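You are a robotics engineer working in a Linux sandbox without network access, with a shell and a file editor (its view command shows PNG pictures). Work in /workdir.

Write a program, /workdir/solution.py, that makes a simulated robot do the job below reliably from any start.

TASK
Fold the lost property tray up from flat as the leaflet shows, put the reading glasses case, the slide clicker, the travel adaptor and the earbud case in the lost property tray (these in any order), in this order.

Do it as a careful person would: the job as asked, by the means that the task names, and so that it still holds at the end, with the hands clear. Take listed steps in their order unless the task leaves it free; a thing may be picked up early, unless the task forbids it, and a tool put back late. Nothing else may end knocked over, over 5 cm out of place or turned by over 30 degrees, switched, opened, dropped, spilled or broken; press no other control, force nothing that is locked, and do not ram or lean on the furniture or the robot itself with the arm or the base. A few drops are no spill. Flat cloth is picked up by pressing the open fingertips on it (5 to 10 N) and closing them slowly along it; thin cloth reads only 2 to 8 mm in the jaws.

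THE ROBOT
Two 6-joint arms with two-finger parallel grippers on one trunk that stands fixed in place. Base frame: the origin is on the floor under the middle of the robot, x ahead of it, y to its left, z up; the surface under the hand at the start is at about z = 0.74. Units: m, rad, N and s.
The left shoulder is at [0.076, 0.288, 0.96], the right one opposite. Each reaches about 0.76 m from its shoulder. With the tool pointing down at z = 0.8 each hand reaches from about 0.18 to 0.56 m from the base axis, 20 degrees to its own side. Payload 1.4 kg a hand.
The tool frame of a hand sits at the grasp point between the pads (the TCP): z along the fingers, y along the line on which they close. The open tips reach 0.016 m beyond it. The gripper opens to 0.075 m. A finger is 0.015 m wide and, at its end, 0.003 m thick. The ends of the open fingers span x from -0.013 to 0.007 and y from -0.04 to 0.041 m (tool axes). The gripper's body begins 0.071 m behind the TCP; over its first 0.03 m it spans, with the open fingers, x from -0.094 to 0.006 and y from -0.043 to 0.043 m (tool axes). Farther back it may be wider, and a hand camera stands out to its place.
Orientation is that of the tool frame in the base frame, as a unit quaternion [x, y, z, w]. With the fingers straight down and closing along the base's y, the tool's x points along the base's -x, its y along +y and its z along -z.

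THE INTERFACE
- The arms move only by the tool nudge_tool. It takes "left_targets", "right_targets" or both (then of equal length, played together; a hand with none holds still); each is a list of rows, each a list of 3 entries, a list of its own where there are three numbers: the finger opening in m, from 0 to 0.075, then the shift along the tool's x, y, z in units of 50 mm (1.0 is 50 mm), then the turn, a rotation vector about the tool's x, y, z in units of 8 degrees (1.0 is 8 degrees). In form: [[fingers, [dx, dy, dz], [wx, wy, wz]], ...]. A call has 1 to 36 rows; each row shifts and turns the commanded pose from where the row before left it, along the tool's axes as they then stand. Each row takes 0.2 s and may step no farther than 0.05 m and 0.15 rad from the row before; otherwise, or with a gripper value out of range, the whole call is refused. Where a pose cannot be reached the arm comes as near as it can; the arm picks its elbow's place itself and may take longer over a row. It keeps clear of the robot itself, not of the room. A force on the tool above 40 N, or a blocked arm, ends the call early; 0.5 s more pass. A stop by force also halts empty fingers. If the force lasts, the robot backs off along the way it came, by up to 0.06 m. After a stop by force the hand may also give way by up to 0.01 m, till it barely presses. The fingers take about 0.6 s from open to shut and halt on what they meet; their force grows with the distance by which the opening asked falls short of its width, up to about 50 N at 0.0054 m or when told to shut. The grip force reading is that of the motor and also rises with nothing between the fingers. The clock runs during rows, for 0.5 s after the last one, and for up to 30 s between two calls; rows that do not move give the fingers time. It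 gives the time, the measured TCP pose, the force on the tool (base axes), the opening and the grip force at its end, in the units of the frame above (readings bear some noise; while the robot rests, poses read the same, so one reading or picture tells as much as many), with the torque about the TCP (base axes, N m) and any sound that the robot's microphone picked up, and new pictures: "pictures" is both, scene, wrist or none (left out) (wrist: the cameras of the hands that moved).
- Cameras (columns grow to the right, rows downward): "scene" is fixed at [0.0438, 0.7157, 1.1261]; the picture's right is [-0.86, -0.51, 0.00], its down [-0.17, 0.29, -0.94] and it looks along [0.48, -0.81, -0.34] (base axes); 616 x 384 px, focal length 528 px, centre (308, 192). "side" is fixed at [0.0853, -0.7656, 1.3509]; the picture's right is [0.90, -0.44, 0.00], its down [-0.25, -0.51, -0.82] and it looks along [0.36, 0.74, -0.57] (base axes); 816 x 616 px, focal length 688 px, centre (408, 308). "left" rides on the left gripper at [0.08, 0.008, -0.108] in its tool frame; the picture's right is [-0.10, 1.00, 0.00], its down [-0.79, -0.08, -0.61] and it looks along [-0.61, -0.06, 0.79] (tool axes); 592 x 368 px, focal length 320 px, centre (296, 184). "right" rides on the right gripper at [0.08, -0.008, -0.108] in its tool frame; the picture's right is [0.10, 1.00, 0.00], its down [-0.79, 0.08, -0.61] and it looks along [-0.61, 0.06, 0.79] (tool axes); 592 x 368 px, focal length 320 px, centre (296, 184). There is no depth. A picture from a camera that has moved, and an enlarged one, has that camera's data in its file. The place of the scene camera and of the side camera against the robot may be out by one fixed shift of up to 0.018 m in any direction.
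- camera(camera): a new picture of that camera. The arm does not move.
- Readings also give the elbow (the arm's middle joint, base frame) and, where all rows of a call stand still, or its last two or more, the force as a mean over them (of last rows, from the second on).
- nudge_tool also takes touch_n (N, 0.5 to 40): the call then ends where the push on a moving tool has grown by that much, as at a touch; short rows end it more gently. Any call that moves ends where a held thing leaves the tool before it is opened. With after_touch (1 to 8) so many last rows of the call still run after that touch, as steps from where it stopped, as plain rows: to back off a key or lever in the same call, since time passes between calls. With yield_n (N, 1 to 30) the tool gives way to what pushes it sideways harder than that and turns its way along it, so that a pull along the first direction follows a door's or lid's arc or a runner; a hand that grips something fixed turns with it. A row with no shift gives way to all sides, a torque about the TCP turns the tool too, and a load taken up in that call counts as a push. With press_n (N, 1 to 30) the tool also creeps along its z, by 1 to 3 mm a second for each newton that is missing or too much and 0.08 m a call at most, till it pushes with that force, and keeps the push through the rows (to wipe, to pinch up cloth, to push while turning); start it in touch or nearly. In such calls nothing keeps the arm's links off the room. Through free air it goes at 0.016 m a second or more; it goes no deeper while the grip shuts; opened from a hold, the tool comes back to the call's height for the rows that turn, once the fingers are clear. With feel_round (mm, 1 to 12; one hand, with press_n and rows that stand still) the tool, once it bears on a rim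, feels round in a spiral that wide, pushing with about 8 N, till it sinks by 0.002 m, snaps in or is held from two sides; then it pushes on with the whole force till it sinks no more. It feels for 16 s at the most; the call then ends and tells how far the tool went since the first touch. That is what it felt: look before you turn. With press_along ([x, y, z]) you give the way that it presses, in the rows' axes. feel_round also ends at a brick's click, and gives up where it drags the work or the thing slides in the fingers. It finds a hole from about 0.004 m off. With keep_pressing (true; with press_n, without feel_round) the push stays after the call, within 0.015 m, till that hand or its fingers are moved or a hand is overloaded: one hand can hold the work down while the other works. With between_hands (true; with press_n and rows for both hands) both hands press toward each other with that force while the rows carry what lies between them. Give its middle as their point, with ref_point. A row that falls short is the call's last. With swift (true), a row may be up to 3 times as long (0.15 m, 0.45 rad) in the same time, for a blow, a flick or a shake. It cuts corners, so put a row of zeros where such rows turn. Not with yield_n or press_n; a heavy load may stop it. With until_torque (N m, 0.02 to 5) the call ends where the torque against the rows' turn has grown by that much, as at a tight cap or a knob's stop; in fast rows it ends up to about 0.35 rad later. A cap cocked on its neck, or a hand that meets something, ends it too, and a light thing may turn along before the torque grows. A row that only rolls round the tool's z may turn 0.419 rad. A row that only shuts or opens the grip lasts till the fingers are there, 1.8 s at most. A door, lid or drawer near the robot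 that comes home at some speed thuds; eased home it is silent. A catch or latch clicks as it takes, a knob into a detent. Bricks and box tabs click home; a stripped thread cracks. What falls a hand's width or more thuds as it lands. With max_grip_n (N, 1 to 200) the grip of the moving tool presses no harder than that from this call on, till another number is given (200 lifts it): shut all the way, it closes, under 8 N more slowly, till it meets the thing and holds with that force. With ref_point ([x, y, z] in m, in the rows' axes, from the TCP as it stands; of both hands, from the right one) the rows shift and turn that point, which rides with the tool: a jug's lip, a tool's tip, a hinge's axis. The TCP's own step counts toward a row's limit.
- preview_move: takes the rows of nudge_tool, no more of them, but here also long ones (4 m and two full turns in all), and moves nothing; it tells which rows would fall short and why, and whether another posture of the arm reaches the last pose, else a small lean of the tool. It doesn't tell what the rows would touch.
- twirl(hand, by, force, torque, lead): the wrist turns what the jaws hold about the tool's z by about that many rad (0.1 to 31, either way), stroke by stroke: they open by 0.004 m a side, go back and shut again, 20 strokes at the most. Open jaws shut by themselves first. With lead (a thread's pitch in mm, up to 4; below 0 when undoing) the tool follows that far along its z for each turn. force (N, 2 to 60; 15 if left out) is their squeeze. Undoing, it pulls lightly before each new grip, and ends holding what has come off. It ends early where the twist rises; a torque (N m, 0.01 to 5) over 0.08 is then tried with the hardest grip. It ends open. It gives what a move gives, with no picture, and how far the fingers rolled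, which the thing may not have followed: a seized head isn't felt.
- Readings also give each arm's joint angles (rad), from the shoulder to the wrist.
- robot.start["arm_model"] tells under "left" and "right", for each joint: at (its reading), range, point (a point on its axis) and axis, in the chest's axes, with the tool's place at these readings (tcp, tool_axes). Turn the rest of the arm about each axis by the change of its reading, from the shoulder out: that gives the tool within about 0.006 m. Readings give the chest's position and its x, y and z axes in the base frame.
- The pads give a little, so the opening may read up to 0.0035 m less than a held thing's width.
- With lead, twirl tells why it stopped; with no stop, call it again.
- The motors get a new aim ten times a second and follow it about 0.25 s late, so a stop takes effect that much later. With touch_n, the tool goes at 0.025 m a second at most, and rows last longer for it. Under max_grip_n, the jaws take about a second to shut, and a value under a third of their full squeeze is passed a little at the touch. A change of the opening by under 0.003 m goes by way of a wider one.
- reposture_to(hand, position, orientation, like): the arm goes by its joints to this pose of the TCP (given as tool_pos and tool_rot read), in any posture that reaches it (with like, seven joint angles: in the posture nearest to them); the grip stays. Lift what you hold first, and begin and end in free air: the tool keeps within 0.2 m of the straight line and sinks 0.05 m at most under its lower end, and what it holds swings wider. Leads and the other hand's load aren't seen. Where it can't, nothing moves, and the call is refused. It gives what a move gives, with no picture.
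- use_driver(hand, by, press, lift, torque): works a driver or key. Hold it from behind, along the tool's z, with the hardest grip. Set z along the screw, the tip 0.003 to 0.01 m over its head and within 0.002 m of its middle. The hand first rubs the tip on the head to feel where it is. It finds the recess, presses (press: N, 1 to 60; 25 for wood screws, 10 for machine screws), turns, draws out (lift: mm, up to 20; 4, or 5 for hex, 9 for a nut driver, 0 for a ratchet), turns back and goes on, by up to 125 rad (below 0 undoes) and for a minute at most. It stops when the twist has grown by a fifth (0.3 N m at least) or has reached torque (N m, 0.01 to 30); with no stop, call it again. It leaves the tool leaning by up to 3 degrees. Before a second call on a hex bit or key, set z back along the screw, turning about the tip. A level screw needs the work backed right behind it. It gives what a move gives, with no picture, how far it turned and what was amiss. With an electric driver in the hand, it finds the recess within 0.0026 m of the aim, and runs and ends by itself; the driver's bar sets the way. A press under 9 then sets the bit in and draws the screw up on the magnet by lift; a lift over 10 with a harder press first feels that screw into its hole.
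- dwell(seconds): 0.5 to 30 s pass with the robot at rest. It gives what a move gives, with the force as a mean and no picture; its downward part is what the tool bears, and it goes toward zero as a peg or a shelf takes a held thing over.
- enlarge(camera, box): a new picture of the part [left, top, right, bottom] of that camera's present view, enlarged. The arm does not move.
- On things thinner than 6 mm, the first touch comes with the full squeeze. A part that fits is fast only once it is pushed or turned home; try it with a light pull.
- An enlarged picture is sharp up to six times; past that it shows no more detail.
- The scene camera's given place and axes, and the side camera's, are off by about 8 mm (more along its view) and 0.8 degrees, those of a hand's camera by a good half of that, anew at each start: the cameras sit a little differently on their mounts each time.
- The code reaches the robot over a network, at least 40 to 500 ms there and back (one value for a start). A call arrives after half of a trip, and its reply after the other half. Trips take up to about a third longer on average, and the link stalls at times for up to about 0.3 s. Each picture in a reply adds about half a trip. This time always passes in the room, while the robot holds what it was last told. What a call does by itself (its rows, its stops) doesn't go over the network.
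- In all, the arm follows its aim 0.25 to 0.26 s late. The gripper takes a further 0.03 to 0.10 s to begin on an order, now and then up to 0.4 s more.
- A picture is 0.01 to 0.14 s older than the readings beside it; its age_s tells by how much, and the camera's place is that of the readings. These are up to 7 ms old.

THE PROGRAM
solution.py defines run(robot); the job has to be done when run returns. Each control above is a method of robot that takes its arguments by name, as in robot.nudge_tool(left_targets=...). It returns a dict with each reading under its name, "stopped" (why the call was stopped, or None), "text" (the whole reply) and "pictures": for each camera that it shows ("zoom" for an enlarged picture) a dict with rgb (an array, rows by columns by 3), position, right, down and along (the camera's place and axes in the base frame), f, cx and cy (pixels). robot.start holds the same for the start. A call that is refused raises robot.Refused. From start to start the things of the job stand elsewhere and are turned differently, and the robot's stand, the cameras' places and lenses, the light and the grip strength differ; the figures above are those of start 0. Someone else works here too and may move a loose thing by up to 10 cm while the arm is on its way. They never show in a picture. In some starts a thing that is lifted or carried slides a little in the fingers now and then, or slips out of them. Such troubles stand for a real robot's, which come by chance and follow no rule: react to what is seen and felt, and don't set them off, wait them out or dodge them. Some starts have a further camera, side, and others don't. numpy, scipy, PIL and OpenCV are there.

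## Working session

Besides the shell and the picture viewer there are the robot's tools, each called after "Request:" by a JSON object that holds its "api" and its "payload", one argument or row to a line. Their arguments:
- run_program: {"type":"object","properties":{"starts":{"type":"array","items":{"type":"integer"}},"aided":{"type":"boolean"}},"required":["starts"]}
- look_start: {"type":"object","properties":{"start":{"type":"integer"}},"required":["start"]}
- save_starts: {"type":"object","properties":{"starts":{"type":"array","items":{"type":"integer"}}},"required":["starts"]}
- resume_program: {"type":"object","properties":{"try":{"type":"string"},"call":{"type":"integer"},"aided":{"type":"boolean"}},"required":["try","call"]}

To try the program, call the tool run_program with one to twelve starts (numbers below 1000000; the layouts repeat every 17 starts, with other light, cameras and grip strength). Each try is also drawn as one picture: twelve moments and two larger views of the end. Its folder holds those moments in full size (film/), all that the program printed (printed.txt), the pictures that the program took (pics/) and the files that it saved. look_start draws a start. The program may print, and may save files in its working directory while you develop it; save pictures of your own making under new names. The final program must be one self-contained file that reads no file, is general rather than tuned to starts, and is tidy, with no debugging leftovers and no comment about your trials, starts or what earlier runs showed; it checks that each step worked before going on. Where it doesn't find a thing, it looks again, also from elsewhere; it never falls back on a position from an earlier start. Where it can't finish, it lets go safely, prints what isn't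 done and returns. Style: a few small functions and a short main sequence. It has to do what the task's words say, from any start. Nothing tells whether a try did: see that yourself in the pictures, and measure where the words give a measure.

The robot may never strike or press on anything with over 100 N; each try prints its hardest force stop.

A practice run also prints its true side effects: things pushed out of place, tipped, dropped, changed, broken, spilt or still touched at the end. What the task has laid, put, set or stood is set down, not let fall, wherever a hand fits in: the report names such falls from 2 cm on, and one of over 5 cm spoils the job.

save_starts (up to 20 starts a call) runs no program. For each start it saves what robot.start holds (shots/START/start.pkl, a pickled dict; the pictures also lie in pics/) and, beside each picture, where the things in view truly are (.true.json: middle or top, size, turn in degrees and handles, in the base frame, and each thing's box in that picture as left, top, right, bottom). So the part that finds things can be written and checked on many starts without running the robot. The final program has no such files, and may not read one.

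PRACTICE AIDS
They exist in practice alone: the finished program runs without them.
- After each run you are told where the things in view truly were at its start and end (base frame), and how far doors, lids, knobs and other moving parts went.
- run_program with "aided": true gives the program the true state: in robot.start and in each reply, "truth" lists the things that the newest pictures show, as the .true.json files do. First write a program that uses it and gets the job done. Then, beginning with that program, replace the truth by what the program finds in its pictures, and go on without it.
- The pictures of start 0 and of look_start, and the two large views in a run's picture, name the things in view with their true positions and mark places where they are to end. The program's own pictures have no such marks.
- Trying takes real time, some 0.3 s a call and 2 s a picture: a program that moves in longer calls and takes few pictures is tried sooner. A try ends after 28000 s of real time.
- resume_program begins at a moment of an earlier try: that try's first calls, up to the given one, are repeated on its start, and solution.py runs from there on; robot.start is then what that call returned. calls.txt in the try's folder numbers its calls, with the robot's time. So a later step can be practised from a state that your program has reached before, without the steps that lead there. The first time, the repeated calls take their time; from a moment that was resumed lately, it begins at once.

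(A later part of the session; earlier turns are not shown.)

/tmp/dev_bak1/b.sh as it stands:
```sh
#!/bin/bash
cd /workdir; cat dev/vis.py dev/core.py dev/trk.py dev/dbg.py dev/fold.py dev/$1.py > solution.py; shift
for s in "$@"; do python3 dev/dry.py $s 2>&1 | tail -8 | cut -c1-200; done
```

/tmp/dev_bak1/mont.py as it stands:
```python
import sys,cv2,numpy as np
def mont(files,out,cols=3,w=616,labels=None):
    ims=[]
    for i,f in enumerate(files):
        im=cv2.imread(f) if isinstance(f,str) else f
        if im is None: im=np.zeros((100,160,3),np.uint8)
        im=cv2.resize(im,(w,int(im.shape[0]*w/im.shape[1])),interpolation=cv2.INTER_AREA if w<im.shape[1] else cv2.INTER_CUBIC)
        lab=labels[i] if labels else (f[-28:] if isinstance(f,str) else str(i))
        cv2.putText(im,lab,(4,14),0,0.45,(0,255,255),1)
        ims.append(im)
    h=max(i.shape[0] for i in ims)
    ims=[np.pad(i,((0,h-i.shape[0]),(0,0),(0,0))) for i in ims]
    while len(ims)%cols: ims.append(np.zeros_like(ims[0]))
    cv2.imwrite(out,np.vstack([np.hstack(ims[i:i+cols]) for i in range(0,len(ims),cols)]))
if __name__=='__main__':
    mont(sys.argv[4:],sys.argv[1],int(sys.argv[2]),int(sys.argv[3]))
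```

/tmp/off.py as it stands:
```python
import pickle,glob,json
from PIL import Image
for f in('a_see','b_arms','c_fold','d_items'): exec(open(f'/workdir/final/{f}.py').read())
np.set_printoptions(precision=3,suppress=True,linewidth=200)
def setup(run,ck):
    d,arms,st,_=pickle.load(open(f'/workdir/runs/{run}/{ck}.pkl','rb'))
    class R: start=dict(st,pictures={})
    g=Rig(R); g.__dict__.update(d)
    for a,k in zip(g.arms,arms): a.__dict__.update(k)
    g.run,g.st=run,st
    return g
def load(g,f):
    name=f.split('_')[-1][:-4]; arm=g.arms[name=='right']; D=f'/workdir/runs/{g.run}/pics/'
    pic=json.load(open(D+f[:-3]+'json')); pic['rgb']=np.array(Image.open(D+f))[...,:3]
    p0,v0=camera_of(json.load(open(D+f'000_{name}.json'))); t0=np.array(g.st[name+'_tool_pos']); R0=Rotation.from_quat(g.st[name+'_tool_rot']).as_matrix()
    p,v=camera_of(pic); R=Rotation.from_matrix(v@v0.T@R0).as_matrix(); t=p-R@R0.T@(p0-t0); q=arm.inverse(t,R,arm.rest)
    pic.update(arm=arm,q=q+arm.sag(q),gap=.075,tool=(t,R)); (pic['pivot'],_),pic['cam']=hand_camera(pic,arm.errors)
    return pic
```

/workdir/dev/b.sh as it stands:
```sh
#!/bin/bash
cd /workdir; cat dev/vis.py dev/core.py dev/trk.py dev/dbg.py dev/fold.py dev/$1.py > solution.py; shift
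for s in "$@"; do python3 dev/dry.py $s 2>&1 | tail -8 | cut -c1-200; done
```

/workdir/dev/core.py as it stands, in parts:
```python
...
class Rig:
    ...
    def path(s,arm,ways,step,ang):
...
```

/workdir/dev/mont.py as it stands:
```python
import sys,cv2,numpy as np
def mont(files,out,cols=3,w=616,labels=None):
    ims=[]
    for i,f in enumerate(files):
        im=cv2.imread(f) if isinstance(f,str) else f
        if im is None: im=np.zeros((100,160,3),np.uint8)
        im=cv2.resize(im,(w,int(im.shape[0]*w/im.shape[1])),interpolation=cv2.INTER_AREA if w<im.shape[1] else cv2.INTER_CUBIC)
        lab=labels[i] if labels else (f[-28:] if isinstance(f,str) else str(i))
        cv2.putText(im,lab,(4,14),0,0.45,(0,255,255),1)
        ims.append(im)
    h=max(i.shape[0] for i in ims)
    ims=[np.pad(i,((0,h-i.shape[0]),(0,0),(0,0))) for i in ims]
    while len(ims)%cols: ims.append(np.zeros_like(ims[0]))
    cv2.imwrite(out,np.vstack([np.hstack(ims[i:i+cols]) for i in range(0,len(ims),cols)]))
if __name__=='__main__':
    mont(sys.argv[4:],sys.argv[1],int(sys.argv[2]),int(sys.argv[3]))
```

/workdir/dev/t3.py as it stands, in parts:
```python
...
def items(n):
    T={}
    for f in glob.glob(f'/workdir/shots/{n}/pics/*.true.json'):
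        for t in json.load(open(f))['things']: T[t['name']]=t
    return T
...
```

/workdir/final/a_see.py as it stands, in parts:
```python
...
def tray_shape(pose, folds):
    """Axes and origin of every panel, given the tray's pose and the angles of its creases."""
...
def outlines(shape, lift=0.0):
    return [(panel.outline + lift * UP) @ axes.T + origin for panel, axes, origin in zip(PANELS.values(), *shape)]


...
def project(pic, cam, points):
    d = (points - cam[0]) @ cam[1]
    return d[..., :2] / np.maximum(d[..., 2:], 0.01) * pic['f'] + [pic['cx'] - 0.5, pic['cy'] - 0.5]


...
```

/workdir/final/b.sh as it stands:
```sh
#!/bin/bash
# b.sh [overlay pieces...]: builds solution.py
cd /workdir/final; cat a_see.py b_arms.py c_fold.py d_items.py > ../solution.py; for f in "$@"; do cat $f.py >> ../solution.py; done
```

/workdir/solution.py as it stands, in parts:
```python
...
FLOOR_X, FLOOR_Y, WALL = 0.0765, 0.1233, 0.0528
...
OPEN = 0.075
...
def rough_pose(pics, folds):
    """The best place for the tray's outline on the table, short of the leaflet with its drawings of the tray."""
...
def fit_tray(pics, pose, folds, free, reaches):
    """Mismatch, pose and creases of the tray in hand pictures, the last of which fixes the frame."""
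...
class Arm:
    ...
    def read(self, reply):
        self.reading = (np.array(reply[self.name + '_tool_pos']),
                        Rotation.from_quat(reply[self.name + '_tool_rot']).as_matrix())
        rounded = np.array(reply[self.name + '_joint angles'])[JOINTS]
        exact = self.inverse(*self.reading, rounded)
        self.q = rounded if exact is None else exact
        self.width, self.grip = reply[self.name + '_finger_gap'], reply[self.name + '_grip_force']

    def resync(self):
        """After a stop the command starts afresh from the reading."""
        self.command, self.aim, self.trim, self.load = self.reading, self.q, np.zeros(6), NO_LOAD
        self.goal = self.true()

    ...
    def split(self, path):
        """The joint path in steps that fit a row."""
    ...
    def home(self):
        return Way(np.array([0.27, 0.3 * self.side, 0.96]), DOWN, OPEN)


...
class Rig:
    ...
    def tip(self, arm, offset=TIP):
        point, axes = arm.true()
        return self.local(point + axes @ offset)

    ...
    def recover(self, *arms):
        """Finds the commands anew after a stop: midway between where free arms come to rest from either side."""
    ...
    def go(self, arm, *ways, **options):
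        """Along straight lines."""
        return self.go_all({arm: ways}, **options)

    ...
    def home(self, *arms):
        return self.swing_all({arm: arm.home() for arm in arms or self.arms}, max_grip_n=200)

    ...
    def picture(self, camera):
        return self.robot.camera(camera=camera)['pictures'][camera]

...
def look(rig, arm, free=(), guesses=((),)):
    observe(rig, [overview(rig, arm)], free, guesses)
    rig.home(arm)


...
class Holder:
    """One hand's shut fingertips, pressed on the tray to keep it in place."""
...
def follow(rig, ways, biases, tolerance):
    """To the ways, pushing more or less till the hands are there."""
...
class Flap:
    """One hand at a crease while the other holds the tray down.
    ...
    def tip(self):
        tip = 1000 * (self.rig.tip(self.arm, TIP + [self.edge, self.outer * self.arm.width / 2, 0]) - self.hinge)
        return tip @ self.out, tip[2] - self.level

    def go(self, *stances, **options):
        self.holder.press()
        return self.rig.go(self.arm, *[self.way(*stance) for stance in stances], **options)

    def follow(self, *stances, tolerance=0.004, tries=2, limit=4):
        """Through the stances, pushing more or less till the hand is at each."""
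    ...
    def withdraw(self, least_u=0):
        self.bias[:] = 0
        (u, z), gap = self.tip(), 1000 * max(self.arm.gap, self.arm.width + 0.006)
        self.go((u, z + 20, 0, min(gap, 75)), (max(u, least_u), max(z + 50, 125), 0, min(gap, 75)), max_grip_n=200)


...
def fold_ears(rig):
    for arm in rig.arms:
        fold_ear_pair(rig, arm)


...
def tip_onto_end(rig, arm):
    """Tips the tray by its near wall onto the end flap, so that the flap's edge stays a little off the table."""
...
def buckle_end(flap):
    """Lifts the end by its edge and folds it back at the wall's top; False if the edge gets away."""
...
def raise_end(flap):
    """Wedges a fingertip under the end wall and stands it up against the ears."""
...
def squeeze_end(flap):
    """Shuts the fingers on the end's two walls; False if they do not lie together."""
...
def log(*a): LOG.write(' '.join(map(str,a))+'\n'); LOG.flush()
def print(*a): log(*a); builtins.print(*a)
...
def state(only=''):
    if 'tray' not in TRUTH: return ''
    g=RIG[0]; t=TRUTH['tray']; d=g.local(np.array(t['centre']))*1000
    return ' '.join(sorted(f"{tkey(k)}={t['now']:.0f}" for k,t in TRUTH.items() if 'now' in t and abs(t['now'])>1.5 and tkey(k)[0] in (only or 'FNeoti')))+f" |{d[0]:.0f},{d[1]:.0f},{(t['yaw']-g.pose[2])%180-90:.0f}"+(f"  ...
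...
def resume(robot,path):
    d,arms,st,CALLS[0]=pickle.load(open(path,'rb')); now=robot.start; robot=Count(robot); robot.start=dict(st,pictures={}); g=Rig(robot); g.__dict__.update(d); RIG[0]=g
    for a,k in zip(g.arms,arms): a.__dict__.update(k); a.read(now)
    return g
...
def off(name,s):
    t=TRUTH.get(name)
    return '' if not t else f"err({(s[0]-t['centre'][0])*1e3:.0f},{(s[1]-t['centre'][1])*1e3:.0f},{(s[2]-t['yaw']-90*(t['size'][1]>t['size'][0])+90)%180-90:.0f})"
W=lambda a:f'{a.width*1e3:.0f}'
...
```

View /workdir/runs/112_start78/film.png

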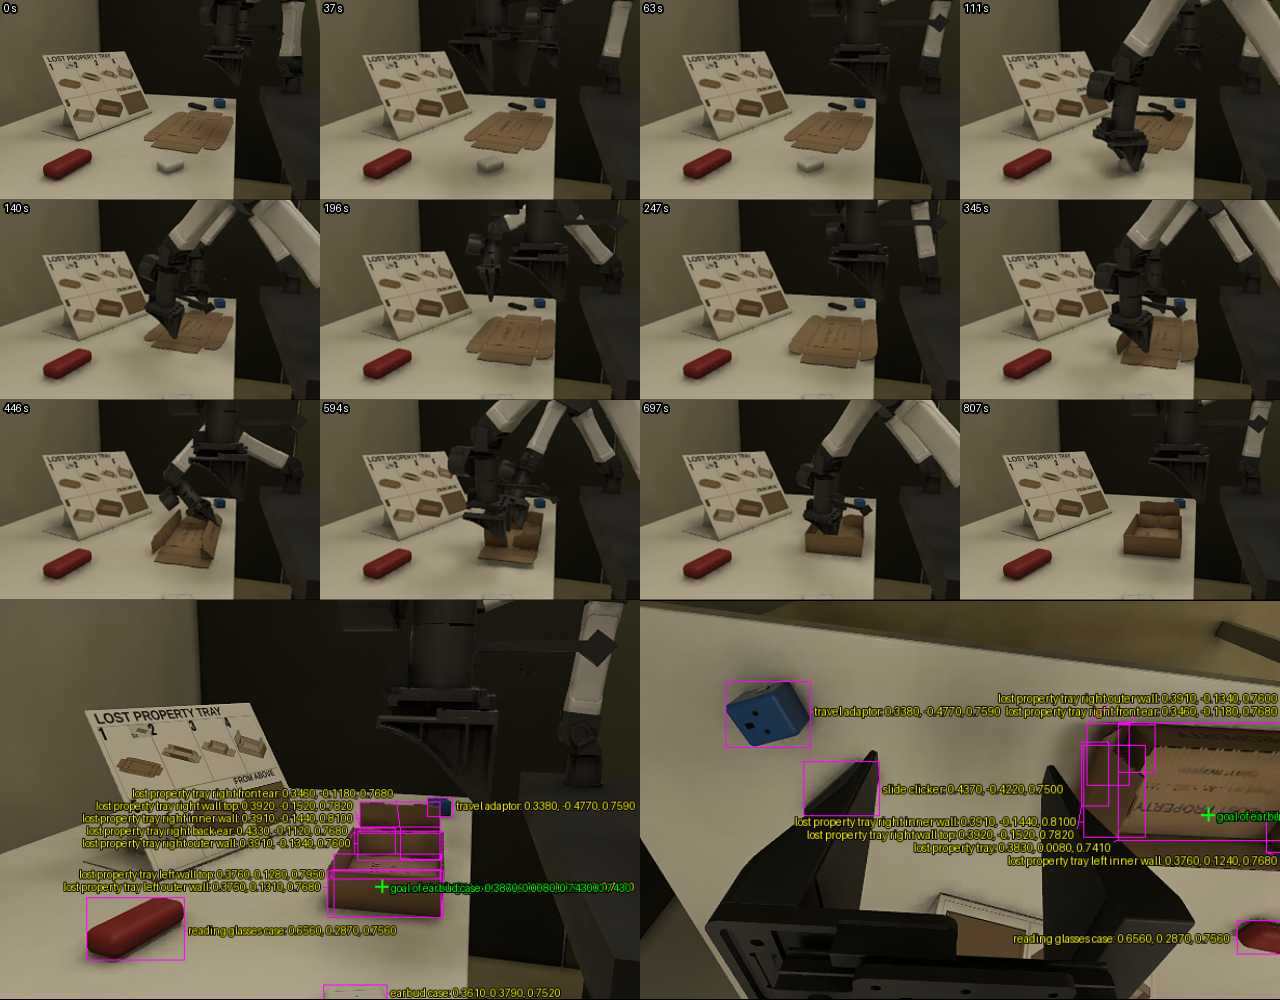

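```bash
cd /workdir/runs; for s in 78 90 95; do ls 112_start$s/pics | grep png | tail -7 | tr '\n' ' '; ls 112_start$s/film | tr '\n' ' '; echo; grep -n "camera" 112_start$s/calls.txt | tail -3; done; sed -n '1296p;1310,1311p' ../solution.py; cat > /tmp/f78.py <<'E'
exec(open('/tmp/off.py').read())
for s in (78,90,95,73,82,75,69):
    g=setup(f'112_start{s}','fold_ears'); print(s,'ears pose',g.pose)
    ck=pickle.load(open(f'/workdir/runs/112_start{s}/fold_ears.pkl','rb'))[3]
    fs=sorted(f.split('/')[-1] for f in glob.glob(f'/workdir/runs/112_start{s}/pics/*.png'))
    k=max(i for i,f in enumerate(fs) if 'scene' in f and (i+1<len(fs)) and sum('scene' in h for h in fs[:i+1])<=3)
    for f in fs[k+1:k+5]:
        if 'scene' in f: break
        p=load(g,f); side=p['arm'].side
        if side<0: g.folds.update({('outer',1):90,('top',1):88,('inner',1):92})
        r=min((fit_tray([p],pose,g.folds,[('outer',side)],(45,30,18,9,4)) for pose in (g.pose,rough_pose([p],g.folds))),key=lambda r:r[0]); print('  ',f,round(r[0],2),r[1]); g.pose=r[1]
E
python3 /tmp/f78.py
```

```text
256_scene.png 257_left.png 282_right.png 306_scene.png 307_left.png 370_right.png 396_right.png 00_0s.png 01_37s.png 02_63s.png 03_111s.png 04_140s.png 05_196s.png 06_247s.png 07_345s.png 08_446s.png 09_594s.png 10_697s.png 11_807s.png 
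216:216 457.5 s camera
263:263 562.8 s camera
333_right.png 335_scene.png 336_left.png 360_right.png 385_scene.png 386_left.png 447_right.png 00_0s.png 01_40s.png 02_64s.png 03_110s.png 04_158s.png 05_219s.png 06_273s.png 07_376s.png 08_536s.png 09_669s.png 10_743s.png 11_832s.png 
292:292 535.9 s camera
339:339 634.7 s camera
254_right.png 256_scene.png 257_left.png 282_right.png 307_scene.png 308_left.png 381_right.png 00_0s.png 01_35s.png 02_58s.png 03_101s.png 04_143s.png 05_179s.png 06_250s.png 07_309s.png 08_438s.png 09_570s.png 10_632s.png 11_735s.png 
216:216 415.4 s camera
263:263 512.5 s camera
    flap.follow(arc(52, 68, 22, 60, 0, 2.5), (6, 50, 6, 62, 2.5), tolerance=0.003, limit=1.5)
    flap.follow(inner(-36, 35, 0, 5, 41), inner(-34, 18, 0, 5, 38), limit=3)
    flap.go(inner(-33, 3, 0, 5, 37), hold=2, step=0.01)
78 ears pose [ 0.397 -0.039 -0.338]
   307_left.png 0.03 [ 0.393 -0.042 -0.861]
   370_right.png 0.14 [ 0.405 -0.071 -4.054]
   396_right.png 0.08 [ 0.393 -0.002  1.464]
90 ears pose [ 0.411 -0.035 -0.14 ]
   386_left.png 0.02 [ 0.408 -0.034 -1.068]
   447_right.png 0.05 [ 0.413 -0.033 -1.133]
95 ears pose [ 0.385 -0.038 -0.002]
   308_left.png 0.02 [ 0.383 -0.042 -0.996]
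   381_right.png 0.08 [ 0.386 -0.04  -1.289]
73 ears pose [ 0.422 -0.031  0.345]
   389_left.png 0.02 [ 0.416 -0.032 -0.348]
   469_right.png 0.04 [ 0.42  -0.032 -1.315]
82 ears pose [ 0.399 -0.036 -0.726]
   320_left.png 0.04 [ 0.396 -0.039 -0.567]
   393_right.png 0.04 [ 0.4   -0.033 -1.527]
75 ears pose [ 0.39  -0.039  1.124]
   293_left.png 0.04 [ 0.389 -0.044  0.907]
   374_right.png 0.06 [ 0.39  -0.041  0.501]
69 ears pose [ 0.403 -0.046 -0.499]
   322_left.png 0.03 [ 0.399 -0.043 -0.754]
   392_right.png 0.03 [ 0.403 -0.041 -1.235]
```

```bash
cd /workdir/runs; cat > /tmp/f79.py <<'E'
exec(open('/tmp/off.py').read())
out=[]
for s,f,pose in ((78,'370_right.png',(0.393,-0.042,-0.9)),(78,'396_right.png',(0.393,-0.002,1.4)),(90,'447_right.png',(0.408,-0.034,-1)),(95,'381_right.png',(0.383,-0.042,-1))):
    g=setup(f'112_start{s}','fold_ears'); p=load(g,f); g.folds.update({('outer',1):90,('top',1):88,('inner',1):92})
    print({k:round(v) for k,v in g.folds.items()})
    r=min((fit_tray([p],np.array(pose),{**g.folds,('outer',-1):k},[('outer',-1)],(30,18,9,4)) for k in (0,8)),key=lambda r:r[0]); print(r[:2],{k:round(v) for k,v in r[2].items()})
    im=p['rgb'].copy()
    for o in outlines(tray_shape(r[1],r[2])): cv2.polylines(im,[project(p,p['cam'],o).round().astype(np.int32)],True,(0,255,0),1)
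    out.append(np.hstack([p['rgb'],im]))
Image.fromarray(np.vstack(out)).save('/tmp/o.png')
E
python3 /tmp/f79.py; python3 /workdir/dev/mont.py /tmp/m.png 2 640 112_start90/film/10_743s.png 112_start90/film/11_832s.png 112_start95/film/10_632s.png 112_start95/film/11_735s.png
```

```text
{('wall', -1): 83, ('wall', 1): 86, ('ear', 1, 1): 75, ('ear', 1, -1): 75, ('ear', -1, 1): 74, ('ear', -1, -1): 75, ('outer', 1): 90, ('top', 1): 88, ('inner', 1): 92}
(np.float64(0.1241392725150749), array([ 0.4  , -0.036, -0.62 ])) {('wall', -1): 85, ('wall', 1): 86, ('ear', 1, 1): 75, ('ear', 1, -1): 75, ('ear', -1, 1): 75, ('ear', -1, -1): 75, ('outer', 1): 90, ('top', 1): 86, ('inner', 1): 93, ('outer', -1): 2}
{('wall', -1): 83, ('wall', 1): 86, ('ear', 1, 1): 75, ('ear', 1, -1): 75, ('ear', -1, 1): 74, ('ear', -1, -1): 75, ('outer', 1): 90, ('top', 1): 88, ('inner', 1): 92}
(np.float64(0.08438277051415738), array([ 0.392, -0.001,  1.563])) {('wall', -1): 86, ('wall', 1): 87, ('ear', 1, 1): 75, ('ear', 1, -1): 75, ('ear', -1, 1): 74, ('ear', -1, -1): 75, ('outer', 1): 91, ('top', 1): 86, ('inner', 1): 93, ('outer', -1): 0}
{('wall', -1): 83, ('wall', 1): 87, ('ear', 1, 1): 74, ('ear', 1, -1): 75, ('ear', -1, 1): 74, ('ear', -1, -1): 75, ('outer', 1): 90, ('top', 1): 88, ('inner', 1): 92}
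(np.float64(0.04819353811873309), array([ 0.413, -0.033, -1.117])) {('wall', -1): 85, ('wall', 1): 87, ('ear', 1, 1): 73, ('ear', 1, -1): 75, ('ear', -1, 1): 74, ('ear', -1, -1): 75, ('outer', 1): 91, ('top', 1): 87, ('inner', 1): 92, ('outer', -1): 3}
{('wall', -1): 84, ('wall', 1): 87, ('ear', 1, 1): 75, ('ear', 1, -1): 75, ('ear', -1, 1): 74, ('ear', -1, -1): 75, ('outer', 1): 90, ('top', 1): 88, ('inner', 1): 92}
(np.float64(0.07510277403530591), array([ 0.385, -0.04 , -1.282])) {('wall', -1): 86, ('wall', 1): 86, ('ear', 1, 1): 74, ('ear', 1, -1): 75, ('ear', -1, 1): 73, ('ear', -1, -1): 75, ('outer', 1): 91, ('top', 1): 86, ('inner', 1): 93, ('outer', -1): 2}
```

View /tmp/o.png

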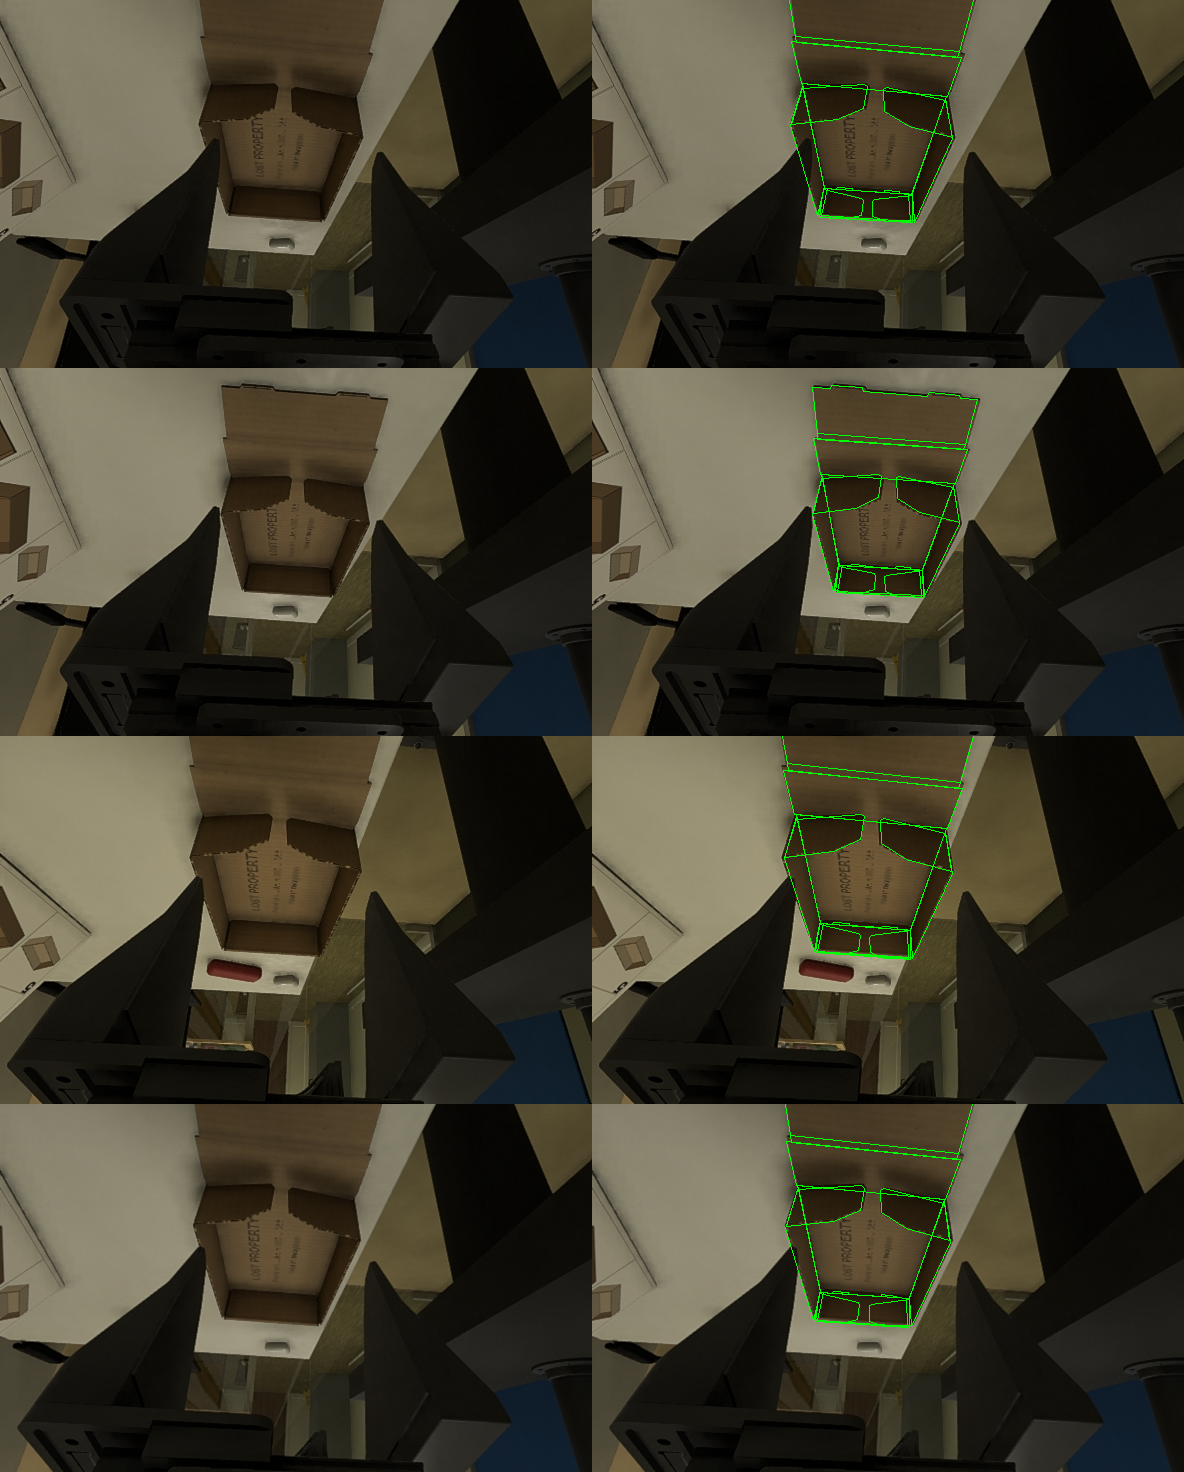

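```bash
cd /workdir/final; sed -n 392,404p ../runs/112_start90/calls.txt; ls ../runs/112_start90/pics | head -8; cat > x_end.py <<'E'

def snap(flap,tag,cams=('scene',)):
    for c in cams: flap.rig.picture(c)
    log(tag,np.round(flap.tip(),0),W(flap.arm),flap.bias[:3].round(1),np.round(flap.rig.reply[flap.arm.name+'_wrist_force']),' '.join(k for k in state().split() if not k.split('=')[0].endswith('L')))
def roll_var(flap,steps,cams):
    def inner(u, z, inward=0, down=0, gap=54):
        return u + gap, z, 0, gap, inward, down, down * gap / 1000
    flap.pitch = 10
    flap.go(inner(70, 118), inner(70, 82), inner(30, 82))
    flap.go(inner(-4, 80, 0.7, 0.7), inner(-27, 65, 0.5, 2), step=0.015); snap(flap,'a')
    for i,(s,tol,lim) in enumerate(steps):
        flap.follow(inner(*s),tolerance=tol,limit=lim); snap(flap,str(s),cams if i in(0,len(steps)-1) else ('scene',))
    flap.go(inner(-33, 3, 0, 5, 37), hold=2, step=0.01); snap(flap,'end')
    return flap.tip()[1] < 14
OLD=[((-37,49,0,4,46),.003,2),((-36,35,0,5,41),.004,3),((-34,18,0,5,38),.004,3)]
NEW=[((-37,49,0,4,60),.003,2),((-37,41,0,5,58),.003,3),((-36,35,0,5,41),.004,3),((-34,18,0,5,38),.004,3)]
def second(robot,run):
    g=resume(robot,f'/workdir/runs/{run}/fold_ears.pkl'); g.folds.update({('outer',1):90,('top',1):88,('inner',1):92})
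    for a in g.arms: a.resync(); a.unsure=True; a.gap=OPEN
    g.home(); arm,other=g.arms[1],g.arms[0]
    look(g,arm,[('outer',-1)],[(0,),(8,)]); tip_onto_end(g,arm)
    holder=Holder(g,other,(0,0.045),16); flap=Flap(holder,arm,(0,-FLOOR_Y),(0,-1))
    log('buckle',buckle_end(flap),flap.hinge,flap.level); snap(flap,'buckled'); raise_end(flap); snap(flap,'raised')
    return g,flap
def run(robot):
    cams=tuple(c for c in ('scene','side','right','left') if c!='side' or os.path.exists('/workdir/runs/112_start90/pics/000_side.png'))
    g,flap=second(robot,'112_start90')
    for steps in (OLD,NEW,NEW):
        g.recover(flap.arm); ok=roll_var(flap,steps,cams); log('roll',ok)
        if ok: log('squeeze',squeeze_end(flap)); snap(flap,'sq'); break
        flap.withdraw(); snap(flap,'off')
import os
E
./b.sh overlay x_end; python3 -c "import ast;ast.parse(open('../solution.py').read())"
```

```text
392 720.0 s nudge_tool
393 722.2 s nudge_tool
394 724.2 s nudge_tool
395 725.4 s nudge_tool
396 727.1 s nudge_tool
397 728.5 s nudge_tool
398 730.5 s nudge_tool
399 733.9 s nudge_tool
400 737.1 s nudge_tool
401 740.1 s nudge_tool
402 741.5 s nudge_tool
403 743.3 s nudge_tool
404 746.1 s nudge_tool
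000_left.json
000_left.png
000_right.json
000_right.png
000_scene.json
000_scene.png
000_side.json
000_side.png
```

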